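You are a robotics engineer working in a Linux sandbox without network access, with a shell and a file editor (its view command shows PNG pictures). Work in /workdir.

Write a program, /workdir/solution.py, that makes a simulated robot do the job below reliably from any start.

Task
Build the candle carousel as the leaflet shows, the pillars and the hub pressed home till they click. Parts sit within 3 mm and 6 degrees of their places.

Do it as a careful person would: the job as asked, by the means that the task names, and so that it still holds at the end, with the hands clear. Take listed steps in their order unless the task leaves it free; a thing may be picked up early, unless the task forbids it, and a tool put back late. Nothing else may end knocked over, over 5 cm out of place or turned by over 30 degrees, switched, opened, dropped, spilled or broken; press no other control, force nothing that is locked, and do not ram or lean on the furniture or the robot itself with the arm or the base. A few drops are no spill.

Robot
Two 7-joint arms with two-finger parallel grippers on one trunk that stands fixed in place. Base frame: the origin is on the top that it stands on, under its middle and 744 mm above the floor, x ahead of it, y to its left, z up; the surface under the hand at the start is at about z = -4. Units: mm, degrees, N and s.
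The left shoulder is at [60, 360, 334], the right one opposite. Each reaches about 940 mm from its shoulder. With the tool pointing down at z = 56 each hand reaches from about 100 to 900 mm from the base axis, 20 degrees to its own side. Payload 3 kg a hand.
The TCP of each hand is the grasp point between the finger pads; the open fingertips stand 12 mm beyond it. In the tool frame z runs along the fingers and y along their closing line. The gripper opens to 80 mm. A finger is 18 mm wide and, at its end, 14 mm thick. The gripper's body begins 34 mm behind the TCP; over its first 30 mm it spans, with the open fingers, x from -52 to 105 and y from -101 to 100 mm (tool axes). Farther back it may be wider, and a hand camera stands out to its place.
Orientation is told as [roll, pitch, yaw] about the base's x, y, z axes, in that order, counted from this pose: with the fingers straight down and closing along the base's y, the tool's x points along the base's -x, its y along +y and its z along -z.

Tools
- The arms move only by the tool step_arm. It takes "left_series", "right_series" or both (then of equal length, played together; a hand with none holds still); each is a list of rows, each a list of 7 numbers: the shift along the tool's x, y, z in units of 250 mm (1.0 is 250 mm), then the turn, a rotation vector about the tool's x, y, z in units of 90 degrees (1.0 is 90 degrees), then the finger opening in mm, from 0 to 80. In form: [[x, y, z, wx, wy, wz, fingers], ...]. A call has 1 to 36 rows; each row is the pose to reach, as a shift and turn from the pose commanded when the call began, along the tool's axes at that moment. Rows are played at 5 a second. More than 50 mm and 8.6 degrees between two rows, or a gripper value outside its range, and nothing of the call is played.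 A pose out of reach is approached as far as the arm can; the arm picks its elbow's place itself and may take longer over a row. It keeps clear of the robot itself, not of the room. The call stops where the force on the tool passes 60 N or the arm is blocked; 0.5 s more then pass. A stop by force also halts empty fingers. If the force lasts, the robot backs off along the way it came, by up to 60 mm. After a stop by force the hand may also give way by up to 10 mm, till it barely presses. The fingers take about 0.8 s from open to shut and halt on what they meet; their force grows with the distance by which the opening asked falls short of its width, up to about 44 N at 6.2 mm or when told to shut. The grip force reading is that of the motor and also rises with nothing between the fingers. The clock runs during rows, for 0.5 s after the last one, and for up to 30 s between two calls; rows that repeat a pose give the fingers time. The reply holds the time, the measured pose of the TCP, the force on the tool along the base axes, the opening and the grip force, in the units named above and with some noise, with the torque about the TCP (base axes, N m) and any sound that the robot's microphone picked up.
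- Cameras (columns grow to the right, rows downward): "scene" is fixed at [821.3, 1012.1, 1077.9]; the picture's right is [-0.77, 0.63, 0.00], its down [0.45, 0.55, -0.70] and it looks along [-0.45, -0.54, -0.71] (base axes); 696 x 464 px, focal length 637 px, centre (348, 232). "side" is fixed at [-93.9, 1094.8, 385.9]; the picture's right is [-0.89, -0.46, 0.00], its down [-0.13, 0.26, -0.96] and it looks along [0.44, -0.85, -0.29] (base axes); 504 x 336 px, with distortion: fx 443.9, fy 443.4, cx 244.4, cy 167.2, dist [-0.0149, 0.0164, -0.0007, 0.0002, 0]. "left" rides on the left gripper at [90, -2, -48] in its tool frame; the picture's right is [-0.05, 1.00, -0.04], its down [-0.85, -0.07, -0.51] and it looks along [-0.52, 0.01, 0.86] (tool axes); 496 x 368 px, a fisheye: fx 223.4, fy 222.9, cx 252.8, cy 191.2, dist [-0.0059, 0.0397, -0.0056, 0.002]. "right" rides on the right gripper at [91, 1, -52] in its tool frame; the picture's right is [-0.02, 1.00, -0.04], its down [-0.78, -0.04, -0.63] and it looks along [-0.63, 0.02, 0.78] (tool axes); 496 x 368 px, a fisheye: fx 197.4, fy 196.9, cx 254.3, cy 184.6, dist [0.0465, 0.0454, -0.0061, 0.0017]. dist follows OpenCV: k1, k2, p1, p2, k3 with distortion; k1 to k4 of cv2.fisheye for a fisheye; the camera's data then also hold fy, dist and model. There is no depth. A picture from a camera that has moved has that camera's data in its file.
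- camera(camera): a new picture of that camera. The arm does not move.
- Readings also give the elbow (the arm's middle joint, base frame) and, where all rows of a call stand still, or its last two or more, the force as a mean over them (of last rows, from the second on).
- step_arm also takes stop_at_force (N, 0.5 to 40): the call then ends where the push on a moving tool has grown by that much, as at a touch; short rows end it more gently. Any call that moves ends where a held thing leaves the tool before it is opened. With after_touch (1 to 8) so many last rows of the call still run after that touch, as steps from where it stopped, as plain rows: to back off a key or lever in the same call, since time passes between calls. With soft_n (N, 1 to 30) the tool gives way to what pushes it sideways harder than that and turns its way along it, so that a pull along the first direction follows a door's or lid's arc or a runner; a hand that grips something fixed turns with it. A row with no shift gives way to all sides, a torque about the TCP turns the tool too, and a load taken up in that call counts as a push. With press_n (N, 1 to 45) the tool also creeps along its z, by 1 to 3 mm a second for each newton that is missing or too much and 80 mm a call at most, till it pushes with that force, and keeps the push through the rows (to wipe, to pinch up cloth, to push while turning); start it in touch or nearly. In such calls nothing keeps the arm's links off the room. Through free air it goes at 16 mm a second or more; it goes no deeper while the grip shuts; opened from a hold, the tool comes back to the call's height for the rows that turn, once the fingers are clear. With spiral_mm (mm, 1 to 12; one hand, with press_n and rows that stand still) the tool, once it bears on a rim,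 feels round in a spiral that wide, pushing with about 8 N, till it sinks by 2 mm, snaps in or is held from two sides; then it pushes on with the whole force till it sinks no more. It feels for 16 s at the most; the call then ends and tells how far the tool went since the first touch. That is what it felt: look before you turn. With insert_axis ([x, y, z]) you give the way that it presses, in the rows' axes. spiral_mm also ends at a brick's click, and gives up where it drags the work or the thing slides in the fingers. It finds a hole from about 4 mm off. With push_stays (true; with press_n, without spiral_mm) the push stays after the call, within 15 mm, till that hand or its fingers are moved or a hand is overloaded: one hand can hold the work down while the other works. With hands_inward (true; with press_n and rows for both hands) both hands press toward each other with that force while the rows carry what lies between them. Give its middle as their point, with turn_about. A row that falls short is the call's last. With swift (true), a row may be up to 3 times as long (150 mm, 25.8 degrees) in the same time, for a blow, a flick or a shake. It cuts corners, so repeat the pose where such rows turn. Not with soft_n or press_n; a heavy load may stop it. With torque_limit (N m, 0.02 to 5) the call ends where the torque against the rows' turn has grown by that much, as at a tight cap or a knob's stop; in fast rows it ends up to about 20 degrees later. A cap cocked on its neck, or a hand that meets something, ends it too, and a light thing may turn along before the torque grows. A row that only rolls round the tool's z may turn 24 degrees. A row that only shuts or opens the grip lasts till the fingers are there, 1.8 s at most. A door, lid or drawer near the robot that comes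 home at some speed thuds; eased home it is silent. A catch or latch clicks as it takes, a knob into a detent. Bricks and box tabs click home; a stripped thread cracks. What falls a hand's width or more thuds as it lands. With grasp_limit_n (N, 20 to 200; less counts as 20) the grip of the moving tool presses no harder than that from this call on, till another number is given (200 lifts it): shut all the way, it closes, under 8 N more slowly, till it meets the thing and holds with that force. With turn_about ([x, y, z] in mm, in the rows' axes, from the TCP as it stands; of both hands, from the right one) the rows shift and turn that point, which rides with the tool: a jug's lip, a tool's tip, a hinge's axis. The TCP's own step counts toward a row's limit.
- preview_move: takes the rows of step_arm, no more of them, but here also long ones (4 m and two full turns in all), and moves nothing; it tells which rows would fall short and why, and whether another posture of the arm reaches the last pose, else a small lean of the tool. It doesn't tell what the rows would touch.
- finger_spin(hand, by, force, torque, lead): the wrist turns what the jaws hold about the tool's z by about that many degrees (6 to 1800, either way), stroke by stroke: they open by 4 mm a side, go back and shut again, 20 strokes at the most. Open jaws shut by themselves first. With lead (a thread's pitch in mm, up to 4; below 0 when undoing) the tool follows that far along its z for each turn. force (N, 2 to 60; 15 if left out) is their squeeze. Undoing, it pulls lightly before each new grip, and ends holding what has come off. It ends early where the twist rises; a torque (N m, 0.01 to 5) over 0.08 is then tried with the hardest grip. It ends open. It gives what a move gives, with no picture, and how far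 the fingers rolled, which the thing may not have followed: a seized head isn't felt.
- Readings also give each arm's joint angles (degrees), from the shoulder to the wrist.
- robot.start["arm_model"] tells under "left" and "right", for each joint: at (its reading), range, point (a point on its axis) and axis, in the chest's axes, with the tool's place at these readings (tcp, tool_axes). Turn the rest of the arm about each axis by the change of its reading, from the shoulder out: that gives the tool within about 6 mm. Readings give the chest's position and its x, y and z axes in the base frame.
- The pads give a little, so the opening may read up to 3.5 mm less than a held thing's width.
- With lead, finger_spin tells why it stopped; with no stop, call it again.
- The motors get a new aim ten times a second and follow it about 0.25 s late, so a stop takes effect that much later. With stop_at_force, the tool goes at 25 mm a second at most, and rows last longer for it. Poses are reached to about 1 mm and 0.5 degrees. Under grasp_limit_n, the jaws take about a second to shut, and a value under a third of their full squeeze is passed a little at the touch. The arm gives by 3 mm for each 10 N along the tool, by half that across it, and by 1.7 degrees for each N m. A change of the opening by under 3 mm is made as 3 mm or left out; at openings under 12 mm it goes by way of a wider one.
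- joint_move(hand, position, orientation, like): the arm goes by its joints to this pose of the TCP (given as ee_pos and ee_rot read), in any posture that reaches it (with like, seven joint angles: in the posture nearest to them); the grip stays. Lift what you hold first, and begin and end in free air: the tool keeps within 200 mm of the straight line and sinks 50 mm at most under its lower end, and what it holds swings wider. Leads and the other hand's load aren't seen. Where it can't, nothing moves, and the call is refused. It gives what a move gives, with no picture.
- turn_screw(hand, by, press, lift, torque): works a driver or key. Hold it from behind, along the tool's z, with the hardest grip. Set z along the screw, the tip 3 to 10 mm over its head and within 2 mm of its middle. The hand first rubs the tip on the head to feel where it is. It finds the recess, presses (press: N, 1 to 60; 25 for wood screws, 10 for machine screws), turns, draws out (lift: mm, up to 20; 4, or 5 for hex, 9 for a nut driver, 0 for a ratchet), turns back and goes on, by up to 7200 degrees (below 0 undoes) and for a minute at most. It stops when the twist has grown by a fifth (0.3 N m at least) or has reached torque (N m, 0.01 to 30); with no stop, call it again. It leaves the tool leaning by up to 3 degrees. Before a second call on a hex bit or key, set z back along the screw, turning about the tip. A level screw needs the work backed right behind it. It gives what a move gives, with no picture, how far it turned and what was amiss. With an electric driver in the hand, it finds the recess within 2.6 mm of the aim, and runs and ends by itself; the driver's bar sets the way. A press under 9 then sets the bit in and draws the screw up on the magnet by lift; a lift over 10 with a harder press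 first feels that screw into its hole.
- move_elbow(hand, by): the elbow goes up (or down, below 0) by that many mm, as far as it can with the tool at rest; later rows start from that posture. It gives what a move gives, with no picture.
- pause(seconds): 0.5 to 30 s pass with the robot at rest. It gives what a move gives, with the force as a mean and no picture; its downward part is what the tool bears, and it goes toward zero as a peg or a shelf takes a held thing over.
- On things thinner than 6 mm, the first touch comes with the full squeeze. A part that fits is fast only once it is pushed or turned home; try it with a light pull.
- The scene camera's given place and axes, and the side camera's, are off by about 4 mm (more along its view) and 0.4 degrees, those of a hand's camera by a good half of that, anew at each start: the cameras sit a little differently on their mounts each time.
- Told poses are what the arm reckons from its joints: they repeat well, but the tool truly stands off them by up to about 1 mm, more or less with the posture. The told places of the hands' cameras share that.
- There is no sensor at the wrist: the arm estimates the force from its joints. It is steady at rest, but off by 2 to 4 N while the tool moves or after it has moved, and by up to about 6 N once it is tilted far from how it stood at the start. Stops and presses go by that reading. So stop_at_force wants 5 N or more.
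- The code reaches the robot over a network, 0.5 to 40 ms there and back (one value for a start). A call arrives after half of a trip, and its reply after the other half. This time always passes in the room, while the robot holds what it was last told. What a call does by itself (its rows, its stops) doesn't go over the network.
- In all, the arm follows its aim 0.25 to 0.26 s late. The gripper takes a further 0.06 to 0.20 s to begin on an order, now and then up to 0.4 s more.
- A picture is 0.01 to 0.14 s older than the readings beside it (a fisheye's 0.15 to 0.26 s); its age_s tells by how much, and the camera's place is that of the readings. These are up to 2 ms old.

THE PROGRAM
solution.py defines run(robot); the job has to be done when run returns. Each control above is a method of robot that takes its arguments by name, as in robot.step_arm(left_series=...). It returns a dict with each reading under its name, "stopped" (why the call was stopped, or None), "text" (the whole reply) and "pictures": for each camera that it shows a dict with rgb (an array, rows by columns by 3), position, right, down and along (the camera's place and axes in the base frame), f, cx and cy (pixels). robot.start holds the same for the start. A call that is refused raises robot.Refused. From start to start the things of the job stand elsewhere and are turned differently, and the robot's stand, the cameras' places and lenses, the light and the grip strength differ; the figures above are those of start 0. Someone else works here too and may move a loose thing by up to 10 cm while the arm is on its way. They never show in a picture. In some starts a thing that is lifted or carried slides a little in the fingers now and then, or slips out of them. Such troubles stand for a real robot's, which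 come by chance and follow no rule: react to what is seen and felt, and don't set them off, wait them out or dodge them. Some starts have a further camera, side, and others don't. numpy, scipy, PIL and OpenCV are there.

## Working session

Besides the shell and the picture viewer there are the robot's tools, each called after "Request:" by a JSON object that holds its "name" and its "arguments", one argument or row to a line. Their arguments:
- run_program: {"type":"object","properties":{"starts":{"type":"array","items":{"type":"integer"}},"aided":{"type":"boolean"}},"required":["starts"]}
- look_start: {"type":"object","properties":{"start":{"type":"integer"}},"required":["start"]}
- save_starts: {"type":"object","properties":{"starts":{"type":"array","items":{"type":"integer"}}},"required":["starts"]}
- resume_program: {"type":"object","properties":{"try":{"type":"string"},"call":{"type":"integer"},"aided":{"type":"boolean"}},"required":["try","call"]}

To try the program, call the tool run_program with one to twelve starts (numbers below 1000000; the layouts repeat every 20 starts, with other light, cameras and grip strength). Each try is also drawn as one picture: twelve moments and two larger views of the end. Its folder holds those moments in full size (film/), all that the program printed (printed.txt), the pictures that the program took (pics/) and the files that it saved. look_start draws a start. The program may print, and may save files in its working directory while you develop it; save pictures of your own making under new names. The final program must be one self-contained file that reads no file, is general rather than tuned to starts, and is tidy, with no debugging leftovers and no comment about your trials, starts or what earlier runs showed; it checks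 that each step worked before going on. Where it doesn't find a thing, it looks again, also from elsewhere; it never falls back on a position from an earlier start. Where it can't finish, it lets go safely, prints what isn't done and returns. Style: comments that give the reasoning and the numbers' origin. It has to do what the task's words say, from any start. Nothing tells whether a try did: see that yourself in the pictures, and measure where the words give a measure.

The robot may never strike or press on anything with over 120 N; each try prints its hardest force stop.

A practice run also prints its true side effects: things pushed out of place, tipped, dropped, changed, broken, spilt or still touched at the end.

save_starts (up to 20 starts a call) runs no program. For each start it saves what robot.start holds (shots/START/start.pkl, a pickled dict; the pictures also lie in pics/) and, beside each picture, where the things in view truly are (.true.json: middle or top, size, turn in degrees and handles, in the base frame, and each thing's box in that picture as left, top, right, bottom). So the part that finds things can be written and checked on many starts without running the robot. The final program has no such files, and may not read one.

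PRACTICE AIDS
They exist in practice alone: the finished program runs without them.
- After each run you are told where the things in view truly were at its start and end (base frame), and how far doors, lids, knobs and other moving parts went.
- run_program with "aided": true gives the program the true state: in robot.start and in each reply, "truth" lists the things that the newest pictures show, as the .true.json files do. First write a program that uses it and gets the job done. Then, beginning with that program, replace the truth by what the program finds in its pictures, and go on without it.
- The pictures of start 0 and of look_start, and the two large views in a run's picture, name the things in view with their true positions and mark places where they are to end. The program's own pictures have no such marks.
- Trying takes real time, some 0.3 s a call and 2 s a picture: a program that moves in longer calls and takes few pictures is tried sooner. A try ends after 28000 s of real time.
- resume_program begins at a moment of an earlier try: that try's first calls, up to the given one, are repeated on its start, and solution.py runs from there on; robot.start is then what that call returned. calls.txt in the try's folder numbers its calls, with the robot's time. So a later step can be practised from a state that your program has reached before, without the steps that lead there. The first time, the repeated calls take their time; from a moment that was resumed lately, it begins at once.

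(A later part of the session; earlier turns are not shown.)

```bash
cd /workdir/dev && cat > t103.py <<'EOF'
from views import views
import sys,cv2
G,b,V=views('056_start5092'); np=G['np']; w=b.world
w.things=[t for t in w.things if t.kind not in('vane','tray')]
vs=[V[n] for n in (7,10,14,17,22,25,28,31)]
sh=w.shapes['vane']; ims=[]
gs=G['likely_places'](sh,vs,w.stances('vane'),*G['TABLE'])
k=0
for g in gs:
    if not w.is_free(sh,g): continue
    s=w.sight_loose('vane',vs,g); s2=w.sight_loose('vane',vs,s.pose)
    print(G['P'](g),'->',G['P'](s2.pose),round(s.agreement,2),round(s2.agreement,2)); k+=1
    if k>11: break
a=np.array([270,-538,7.]); c=np.array([497,-482,7.])
im={n:cv2.resize(np.clip(V[n].rgb*0.8,0,255).astype(np.uint8)[:,:,::-1],None,fx=4,fy=4,interpolation=cv2.INTER_CUBIC) for n in (22,25)}
for i in range(6):
    s=w.sight_loose('vane',vs,G['upright'](a+(c-a)*i/5,-76)); print('true',G['P'](s.pose),round(s.agreement,2))
    for l in s.lines:
        if l.view.n in im:
            for p,t in zip(l.view.pixels(G['apply'](s.pose,l.points)),l.trust): cv2.circle(im[l.view.n],tuple((p*4+1.5).astype(int)),1,(255,0,0) if t>0.3 else (0,0,255),-1)
cv2.imwrite('/workdir/v/a.png',np.hstack([im[22][400:1150,680:1250],im[25][450:1200,380:950]]))
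EOF
rm -f ../v/a.png; python3 t103.py; cd ..; grep '!!' runs/056_start5092/printed.txt | sed 's/  */ /g' | cut -c1-130 | head -40
```

```text
[ 270.9 -541.1    5.6] lean 2.0 yaw -78.0 -> [ 269.6 -537.5    6.4] lean 3.5 yaw -76.0 0.92 0.94
[ 453.9 -490.1    5.6] lean 2.0 yaw -78.0 -> [ 451.7 -492.2    6.6] lean 2.7 yaw -76.3 0.98 0.98
[ 366.9 -511.1    5.6] lean 2.0 yaw -84.0 -> [ 360.8 -514.7    7.1] lean 3.6 yaw -76.2 0.95 0.96
[ 351.9 -514.1    5.6] lean 2.0 yaw -72.0 -> [ 349.1 -520.2    5.8] lean 2.4 yaw -66.3 0.48 0.47
[ 471.9 -574.1    5.6] lean 2.0 yaw 102.0 -> [ 467.7 -576.4    6.8] lean 4.8 yaw 94.5 0.3 0.3
[ 381.9 -598.1    5.6] lean 2.0 yaw 102.0 -> [ 371.5 -598.6    6.3] lean 4.8 yaw 89.5 0.25 0.35
[ 339.9 -604.1    5.6] lean 2.0 yaw 18.0 -> [ 336.7 -606.1    4.8] lean 0.7 yaw 17.4 0.27 0.29
[ 297.9 -616.1    5.6] lean 2.0 yaw 18.0 -> [ 297.8 -616.1    4.9] lean 1.6 yaw 17.3 0.21 0.21
[ 417.9 -583.1    5.6] lean 2.0 yaw 180.0 -> [ 426.8 -583.8    5.7] lean 2.2 yaw -173.7 0.16 0.24
[ 414.9 -502.1    5.6] lean 2.0 yaw 12.0 -> [ 418.5 -499.2    2.2] lean 0.4 yaw 4.6 0.29 0.37
[ 366.9 -574.1    5.6] lean 2.0 yaw -168.0 -> [ 365.5 -577.5    5.3] lean 1.6 yaw -169.4 0.15 0.14
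[ 411.9 -556.1    5.6] lean 2.0 yaw -162.0 -> [ 415.6 -551.9    4.6] lean 1.0 yaw -163.3 0.2 0.17
true [ 269.8 -537.4    7. ] lean 3.2 yaw -75.9 0.93
true [ 315.8 -525.9    7. ] lean 2.6 yaw -76.2 0.9
true [ 360.7 -514.6    7.6] lean 3.4 yaw -76.2 0.96
true [ 406.2 -503.5    7.8] lean 3.1 yaw -76.1 0.93
true [ 451.6 -492.1    7.2] lean 2.5 yaw -76.3 0.96
true [ 496.6 -480.9    7.5] lean 2.8 yaw -76.0 0.95
[258 425s] !! Setback with the disc: the base does not show where it should be
[421 631s] !! The bell is not where it was.
[427 638s] !! Setback with the bell or tree: something was moved
[889 1120s] !! side vane agr 0.94 n 161 tcp [-3.1 -0.1 2.2] rot [-0.1 -0.3 0.1] foot [-3.3 -0. 2.3] w 9.9 
[898 1131s] !! The vane is not where it was.
[966 1247s] !! Setback with the vane: something was moved
[972 1280s] !! The vane is not where it was.
[1012 1343s] !! Setback with the vane: something was moved
[1091 1434s] !! side vane agr 0.58 n 201 tcp [ 0.2 -0.3 0.3] rot [ 0.2 -0.5 0.6] foot [-0.1 -0.2 0.5] w 9.9 
[1123 1471s] !! side vane agr 0.71 n 170 tcp [ 0.5 -0.4 0.2] rot [-0.1 0.8 1.8] foot [1. 0.2 0. ] w 9.9 
[1147 1493s] !! Setback with the vane: the hub does not show where it should be
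[1180 1530s] !! Setback with the vane: the hub does not show where it should be
[1191 1551s] !! side vane agr 0.50 n 189 tcp [0.5 0.1 0.3] rot [-0.5 -0.1 -0.1] foot [0.4 0.4 0.3] w 9.9 
[1211 1576s] !! side vane agr 0.65 n 156 tcp [-5.6 -0.5 7. ] rot [ 0.9 14.6 2.1] foot [ 2.6 -0.5 3.2] w 9.9 
[1226 1598s] !! side vane agr 0.74 n 148 tcp [ 3. 0.2 -3. ] rot [ -0.3 -15.5 -2.1] foot [-7.4 0.1 -0.7] w 9.9 
[1291 1674s] !! Setback with the vane: no hand can take it
[1305 1697s] !! Setback with the vane: no hand can take it
[1380 1851s] !! The vane is not where it was.
[1421 1916s] !! Setback with the vane: something was moved
[1486 2002s] !! The carousel is built.
```

View /workdir/v/a.png

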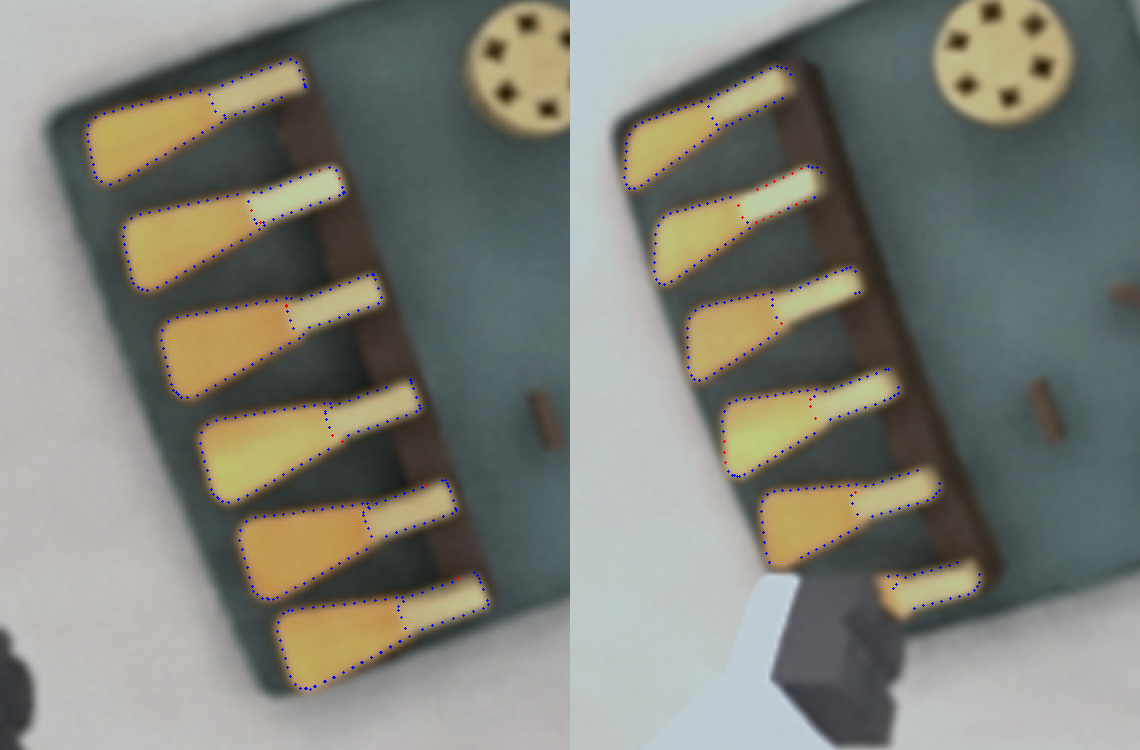

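```bash
cd /workdir; rm -f v/a.png; python3 dev/pics.py 056_start5092:250,258,1147,1180,1091,1191; dev/pp.sh 056_start5092 240 290 150 | head -20;  grep -A3 '^\[258 \|^\[1147 \|^\[1180 ' runs/056_start5092/printed.txt | cut -c1-150 | head -24
```

```text
[241 401s] PICK disc right [275. 127. 29.] yaw 58 tilt -0 cost 0.1 q [ 66. 23. -0. 131. -0. 26. 9.] cpu 123
[246 410s] sight disc agr 0.90 n 431 d [-0.7 -0.2 1.5] rot [ 0.6 -0.1 -0.1] 
[248 414s] feel miss [ 0.3 0.8 -0.1] dF [-1.6 -0.2 2. ]
[250 415s] sight disc agr 0.94 n 816 d [-0. 0.2 -0.9] rot [-0.2 0.4 0. ] 
[253 417s] width 14.9 exp 15.9
[253 417s] PLACE disc right [329. -78. 61.] yaw -62 tilt 0 cost 0.9 q [ 59. 6. -11. 158. 5. 16. 105.] cpu 124
[258 425s] held disc agr 0.97 n 371 tcp [-0.2 -0.1 -0.3] rot [ 0.3 0.5 -0. ] foot [ 0.1 -0.3 -0.3] w 14.9 
[258 425s] !! Setback with the disc: the base does not show where it should be
[265 434s] search base {} [('[ 347.2 -144.7 -8.7] lean 0.0 yaw 6.6', 0.57)] 0.5s
[265 434s] PLACE disc right [329. -78. 61.] yaw 57 tilt -0 cost 0.1 q [ 47. 6. -0. 158. 1. 15. -12.] cpu 125
[269 441s] held disc agr 0.78 n 372 tcp [-0.2 -0.1 0.2] rot [-0.3 -0.3 -0.5] foot [-0.4 0.1 0.2] w 14.9 
[275 446s] held disc agr 0.75 n 369 tcp [-0.1 0.1 0.1] rot [0.4 0.5 0. ] foot [ 0.1 -0.1 0.1] w 14.9 
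[281 452s] feel miss [0. 0.6 2. ] dF [1.5 0. 4.2]
[285 456s] check disc agr 0.76 n 427 in seat [-0.2 0.5 0.1] lean 0.5 yaw 60.7 
[285 456s] PICK disc right [329. -79. 56.] yaw 106 tilt 71 cost 0.6 q [ 65. 31. -0. 122. -38. 92. -17.] cpu 128
 
[258 425s]   held disc agr 0.97 n 371 tcp [-0.2 -0.1 -0.3] rot [ 0.3  0.5 -0. ] foot [ 0.1 -0.3 -0.3] w 14.9 
[258 425s]   sight base agr 0.50 n 168 d [ 0.1 -0.5  0. ] rot [-0.  -0.  -0.6]  
[258 425s] !! Setback with the disc: the base does not show where it should be
[265 434s]   search base {} [('[ 347.2 -144.7   -8.7] lean 0.0 yaw 6.6', 0.57)] 0.5s
[265 434s] PLACE disc right [329. -78.  61.] yaw 57 tilt -0 cost 0.1 q [ 47.   6.  -0. 158.   1.  15. -12.] cpu 125
[269 441s]   held disc agr 0.78 n 372 tcp [-0.2 -0.1  0.2] rot [-0.3 -0.3 -0.5] foot [-0.4  0.1  0.2] w 14.9 
--
[1147 1493s]   sight base agr 0.57 n 157 d [ 4.5  0.  -0. ] rot [-0.  -0.   3.4]  
[1147 1493s]   sight crown agr 0.95 n 109 d [ 3.7  0.4 -0.2] rot [-0.1 -0.5  3.5] in seat [-0.5  0.7 -0.6] lean 0.4 yaw 120.2 
[1147 1493s]   sight hub agr 0.46 n 784 d [2.5 1.4 0.4] rot [0.5 1.2 1.9] in seat [-0.5 -0.7  0.1] lean 0.4 yaw -58.8 
[1147 1493s] !! Setback with the vane: the hub does not show where it should be
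[1147 1493s] PICK vane right [ 320. -545.   36.] yaw -76 tilt 12 cost 4.8 q [-32.  -0.  -4. 163.  16.  28.  25.] cpu 295
[1152 1502s]   sight vane agr 0.65 n 137 d [0.8 0.2 0.7] rot [ 0.1 -0.1 -0.3]  
[1154 1504s]   feel miss [ 0.1  0.5 -0.2] dF [-1.8 -1.1  2.4]
[1156 1505s]   sight vane agr 0.79 n 302 d [0.2 0.2 0.3] rot [-0.  -0.6  0.1]  
--
[1180 1530s]   held vane agr 0.83 n 126 tcp [ 0.2  0.  -0. ] rot [-0.2  0.1  0.1] foot [ 0.2  0.2 -0. ] w 9.9 
[1180 1530s]   sight base agr 0.60 n 657 d [-0.  -0.1 -0. ] rot [ 0. -0.  0.]  
[1180 1530s]   sight crown agr 0.98 n 387 d [ 0.1  0.  -0.1] rot [ 0.1 -0.   0. ] in seat [-0.5  0.8 -0.1] lean 0.3 yaw 120.0 
[1180 1530s]   sight hub agr 0.50 n 3306 d [ 0.  -0.2  0. ] rot [-0.2 -0.   0. ] in seat [ 0.  -0.8  0.2] lean 0.4 yaw -59.3 
[1180 1530s] !! Setback with the vane: the hub does not show where it should be
[1180 1530s] PLACE vane right [ 346. -178.  251.] yaw -101 tilt 10 cost 20.4 q [ 12. -41.  17. 162.  25.  54. 113.] cpu 302
[1191 1551s] !! side vane agr 0.50 n 189 tcp [0.5 0.1 0.3] rot [-0.5 -0.1 -0.1] foot [0.4 0.4 0.3] w 9.9 
[1199 1559s]   sight base agr 0.61 n 470 d [0.1 1.5 0. ] rot [-0.  -0.  -0.2]  Traceback (most recent call last):
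  File "/workdir/dev/pics.py", line 8, in <module>
    im=P[int(n)]['rgb'][::-1,::-1,::-1].copy(); cv2.putText(im,f'{r} {n}',(3,14),0,.5,(0,255,255)); ims.append(im)
       ~^^^^^^^^
KeyError: 1091
```

View /workdir/v/a.png

```text
The path /workdir/v/a.png does not exist. Please provide a valid path.
```

```bash
cd /workdir; rm -f v/a.png; python3 dev/pics.py 056_start5092:258,262,269,1147,1152,1180
```

```text
(no output)
```

View /workdir/v/a.png

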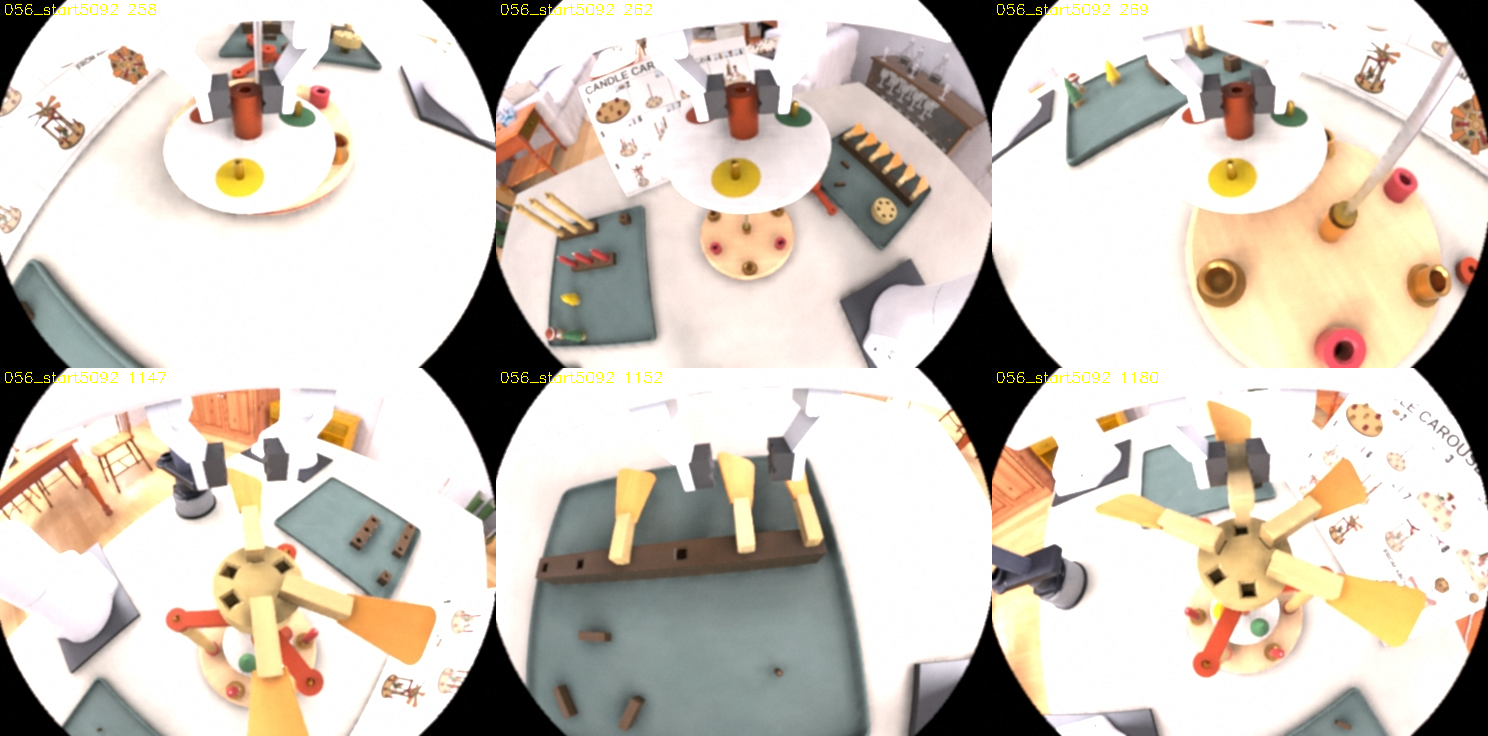

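```bash
cd /workdir/dev && python3 - <<'EOF'
from ed import *
sub('f_','''def camera_pose(picture):''','''def restored(raw, gains):
    """The balanced picture, with a guess at what over-exposure has cut off at 255.

    The warm paints lose their red first and then their green, which turns their hue and bleaches them. Wood lies
    amid them: it has 1.3 times as much green as blue, and its red / green is that ratio to the power of 0.6.
    """
    red, green, blue = np.moveaxis(raw * gains, -1, 0)
    cut = np.moveaxis(np.clip((raw - 245.0) / 8, 0, 1), -1, 0)
    blue += cut[2] * np.maximum(green - blue, 0)  # white stays white
    green += cut[1] * np.maximum(np.minimum(1.3 * blue - green, 2 * (green - blue)), 0)
    red += cut[0] * np.maximum(green * ((green + 8) / (blue + 8)) ** 0.6 - red, 0)
    return np.dstack([red, green, blue]).astype(np.float32)


def camera_pose(picture):''')
sub('f_','self.rgb = (self.raw * self.camera.gains).astype(np.float32)','self.rgb = restored(self.raw, self.camera.gains)')
sub('j_','white_balance(view.rgb)','white_balance(view.raw)')
EOF
python3 t103.py | head -14
cat > t104.py <<'EOF'
from views import views
from snapl import load
import sys,pickle,io,zlib
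for run in sys.argv[1:]:
    G,b,V=views(run); np=G['np']; S=pickle.load(open(f'/workdir/runs/{run}/snaps.pkl','rb')); new=G['restored']; R={}
    for n,v in sorted(V.items()):
        if n<=min(S) or ((v.raw[...,0]>250)&(v.raw[...,2]<235)).mean()<0.01: continue
        b=G['Un'](io.BytesIO(zlib.decompress(S[max(k for k in S if k<n)]))).load(); w=b.world
        held=[a for a in b.arms if a.held]
        if held and (n in S or np.abs(held[0].camera.told-v.camera.told).max()>1e-6): continue
        v.load=[(a.held.shape,v.tool@a.held.local) for a in held]
        ths=[t for t in w.things if t.kind in('base','hub','vane','pillar','bell','disc') and not any(a.held is t for a in held) and np.linalg.norm(t.middle-v.eye)<230 and v.shows(v.pixels(t.middle)) and not (t.kind=='vane' and t.seat)][:3]
        res=[]
        for f in (lambda r,g:(r*g).astype(np.float32),new):
            G['restored']=f; v.balance()
            res.append([w.sight_mounted(t,[v]) if t.seat or t.kind=='base' else w.sight_loose(t.kind,[v],t.pose,[t]) for t in ths])
        for t,a,c in zip(ths,*res):
            if a.count>60: R.setdefault(t.kind,[]).append((a.agreement,c.agreement,np.linalg.norm((a.pose-t.pose)[:3,3]),np.linalg.norm((c.pose-t.pose)[:3,3])))
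    for k,r in R.items(): r=np.array(r); print(run,k,len(r),'median',np.median(r,0).round(2),'p15 agr',np.percentile(r[:,:2],15,axis=0).round(2))
EOF
OMP_NUM_THREADS=1 python3 t104.py 056_start5092 054_start89 055_start97
```

```text
[ 270.9 -538.1    5.6] lean 2.0 yaw -78.0 -> [ 270.1 -537.1    6.9] lean 3.4 yaw -76.2 0.9 0.9
[ 315.9 -523.1    5.6] lean 2.0 yaw -78.0 -> [ 315.8 -525.8    7. ] lean 3.2 yaw -76.2 0.97 0.97
[ 360.9 -514.1    5.6] lean 2.0 yaw -78.0 -> [ 360.8 -514.6    7.2] lean 3.7 yaw -76.3 0.95 0.96
[ 405.9 -502.1    5.6] lean 2.0 yaw -78.0 -> [ 406.3 -503.1    7.9] lean 3.8 yaw -76.2 0.95 0.95
[ 453.9 -493.1    5.6] lean 2.0 yaw -78.0 -> [ 451.8 -492.2    6.7] lean 2.8 yaw -76.2 0.96 0.96
[ 342.9 -604.1    5.6] lean 2.0 yaw 18.0 -> [ 337.4 -605.6    3.5] lean 0.7 yaw 17.2 0.21 0.24
[ 369.9 -586.1    5.6] lean 2.0 yaw -168.0 -> [ 369.4 -584.8    5.7] lean 4.3 yaw -164.6 0.21 0.22
[ 387.9 -595.1    5.6] lean 2.0 yaw 18.0 -> [ 389.5 -593.2    5.7] lean 1.3 yaw 17.7 0.22 0.24
[ 426.9 -586.1    5.6] lean 2.0 yaw 102.0 -> [ 428.5 -584.4    5. ] lean 0.5 yaw 110.0 0.26 0.33
[ 297.9 -616.1    5.6] lean 2.0 yaw 18.0 -> [ 297.6 -615.7    4.4] lean 1.3 yaw 17.2 0.2 0.2
[ 471.9 -577.1    5.6] lean 2.0 yaw 102.0 -> [ 475.6 -572.9    7.1] lean 0.7 yaw 111.6 0.31 0.35
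[ 462.9 -562.1    5.6] lean 2.0 yaw -162.0 -> [ 470.2 -562.1    5.3] lean 2.4 yaw -167.0 0.21 0.2
true [ 270.2 -536.9    7.4] lean 3.0 yaw -76.1 0.9
true [ 315.7 -525.7    7.5] lean 3.0 yaw -76.1 0.97
056_start5092 disc 7 median [0.9  0.82 1.29 1.57] p15 agr [0.66 0.66]
056_start5092 base 8 median [0.71 0.94 0.85 0.9 ] p15 agr [0.63 0.91]
056_start5092 pillar 6 median [0.96 0.97 0.87 0.83] p15 agr [0.92 0.91]
056_start5092 bell 1 median [0.87 0.76 1.23 1.74] p15 agr [0.87 0.76]
056_start5092 hub 43 median [0.66 0.69 1.21 1.11] p15 agr [0.53 0.63]
056_start5092 vane 35 median [0.88 0.92 1.52 1.72] p15 agr [0.45 0.47]
054_start89 hub 4 median [0.65 0.65 0.53 0.53] p15 agr [0.61 0.61]
055_start97 disc 1 median [0.92 0.85 1.52 1.53] p15 agr [0.92 0.85]
055_start97 base 1 median [0.99 0.99 0.66 0.66] p15 agr [0.99 0.99]
055_start97 pillar 2 median [0.87 0.87 1.21 1.21] p15 agr [0.81 0.81]
055_start97 hub 23 median [0.8  0.8  0.76 0.76] p15 agr [0.69 0.69]
055_start97 vane 4 median [0.97 0.97 1.86 1.86] p15 agr [0.96 0.96]
```

```bash
cd /workdir/dev && python3 - <<'EOF'
from ed import *
sub('f_','green * ((green + 8) / (blue + 8)) ** 0.6 - red','green * np.minimum(green / (blue + 1), 1.5) ** 0.6 - red')
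EOF
python3 t103.py | head -8
OMP_NUM_THREADS=1 python3 t104.py 056_start5092 055_start97
```

```text
[ 270.9 -538.1    5.6] lean 2.0 yaw -78.0 -> [ 269.8 -537.2    6.3] lean 3.3 yaw -76.1 0.9 0.9
[ 315.9 -523.1    5.6] lean 2.0 yaw -78.0 -> [ 315.6 -526.     6.5] lean 3.1 yaw -76.2 0.97 0.97
[ 360.9 -514.1    5.6] lean 2.0 yaw -78.0 -> [ 360.7 -514.7    7.2] lean 3.7 yaw -76.3 0.95 0.96
[ 405.9 -502.1    5.6] lean 2.0 yaw -78.0 -> [ 406.3 -503.3    7.4] lean 3.4 yaw -76.2 0.96 0.95
[ 453.9 -493.1    5.6] lean 2.0 yaw -78.0 -> [ 451.9 -492.2    6.6] lean 2.7 yaw -76.2 0.96 0.96
[ 342.9 -604.1    5.6] lean 2.0 yaw 18.0 -> [ 336.8 -605.6    3.7] lean 0.3 yaw 16.9 0.19 0.23
[ 369.9 -589.1    5.6] lean 2.0 yaw -168.0 -> [ 361.7 -593.6    4.8] lean 2.4 yaw -169.3 0.21 0.28
[ 387.9 -595.1    5.6] lean 2.0 yaw 18.0 -> [ 389.5 -593.4    5.7] lean 1.4 yaw 17.7 0.23 0.24
056_start5092 disc 7 median [0.9  0.83 1.29 1.29] p15 agr [0.66 0.66]
056_start5092 base 8 median [0.71 0.94 0.85 0.9 ] p15 agr [0.63 0.91]
056_start5092 pillar 6 median [0.96 0.97 0.87 0.83] p15 agr [0.92 0.92]
056_start5092 bell 1 median [0.87 0.85 1.23 1.22] p15 agr [0.87 0.85]
056_start5092 hub 43 median [0.66 0.7  1.21 1.11] p15 agr [0.53 0.63]
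056_start5092 vane 35 median [0.88 0.93 1.52 1.73] p15 agr [0.45 0.48]
055_start97 disc 1 median [0.92 0.92 1.52 1.55] p15 agr [0.92 0.92]
055_start97 base 1 median [0.99 0.99 0.66 0.66] p15 agr [0.99 0.99]
055_start97 pillar 2 median [0.87 0.87 1.21 1.21] p15 agr [0.81 0.81]
055_start97 hub 23 median [0.8  0.8  0.76 0.76] p15 agr [0.69 0.69]
055_start97 vane 4 median [0.97 0.97 1.86 1.86] p15 agr [0.96 0.96]
```

```bash
cd /workdir/dev && cat > t105.py <<'EOF'
from views import views
G,b,V=views('056_start5092'); np=G['np']
for n in (7,10,14,17,22,25,28,31,34,37,62,65): print(n,G['white_balance'](V[n].raw),round((V[n].raw.max(-1)>250).mean(),2))
EOF
python3 t105.py
cat > t106.py <<'EOF'
import pickle,glob,numpy as np
R=[]
for f in sorted(glob.glob('/workdir/shots/*/start.pkl')):
    s=pickle.load(open(f,'rb'))
    for h in ('left','right'): R.append((round(float((s['pictures'][h]['rgb'].min(-1)>245).mean()),2),f.split('/')[3],h))
print(len(R),sorted(R)[::-1][:12])
EOF
python3 t106.py; du -sh ../shots ../runs; df -h /workdir | tail -1
```

```text
7 [0.96 1.   1.03] 0.0
10 [0.95 1.   1.03] 0.0
14 [0.95 1.   1.04] 0.0
17 [0.95 1.   1.04] 0.0
22 [0.94 1.   1.03] 0.54
25 [0.94 1.   1.03] 0.6
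28 [0.94 1.   1.04] 0.12
31 [0.94 1.   1.04] 0.15
34 [0.94 1.   1.02] 0.67
37 [0.95 1.   1.03] 0.65
62 [0.94 1.   1.03] 0.64
65 [0.94 1.   1.03] 0.65
40 [(0.14, '14', 'right'), (0.06, '16', 'left'), (0.06, '13', 'left'), (0.05, '17', 'right'), (0.03, '14', 'left'), (0.02, '0', 'right'), (0.01, '3', 'right'), (0.01, '1', 'right'), (0.0, '9', 'right'), (0.0, '9', 'left'), (0.0, '8', 'right'), (0.0, '8', 'left')]
75M	../shots
19G	../runs
/dev/vda        252G   21G   62G  25% /
```

```bash
cd /workdir/dev && python3 - <<'EOF'
from ed import *
sub('f_',''' ** 0.6 - red, 0)
''',''' ** 0.6 - red, 0)  # and yellow yellow
''')
EOF
cd .. && awk 'length>120{print FILENAME": "FNR}' src/*.py; python3 dev/build.py
```

```text
2632 lines
```

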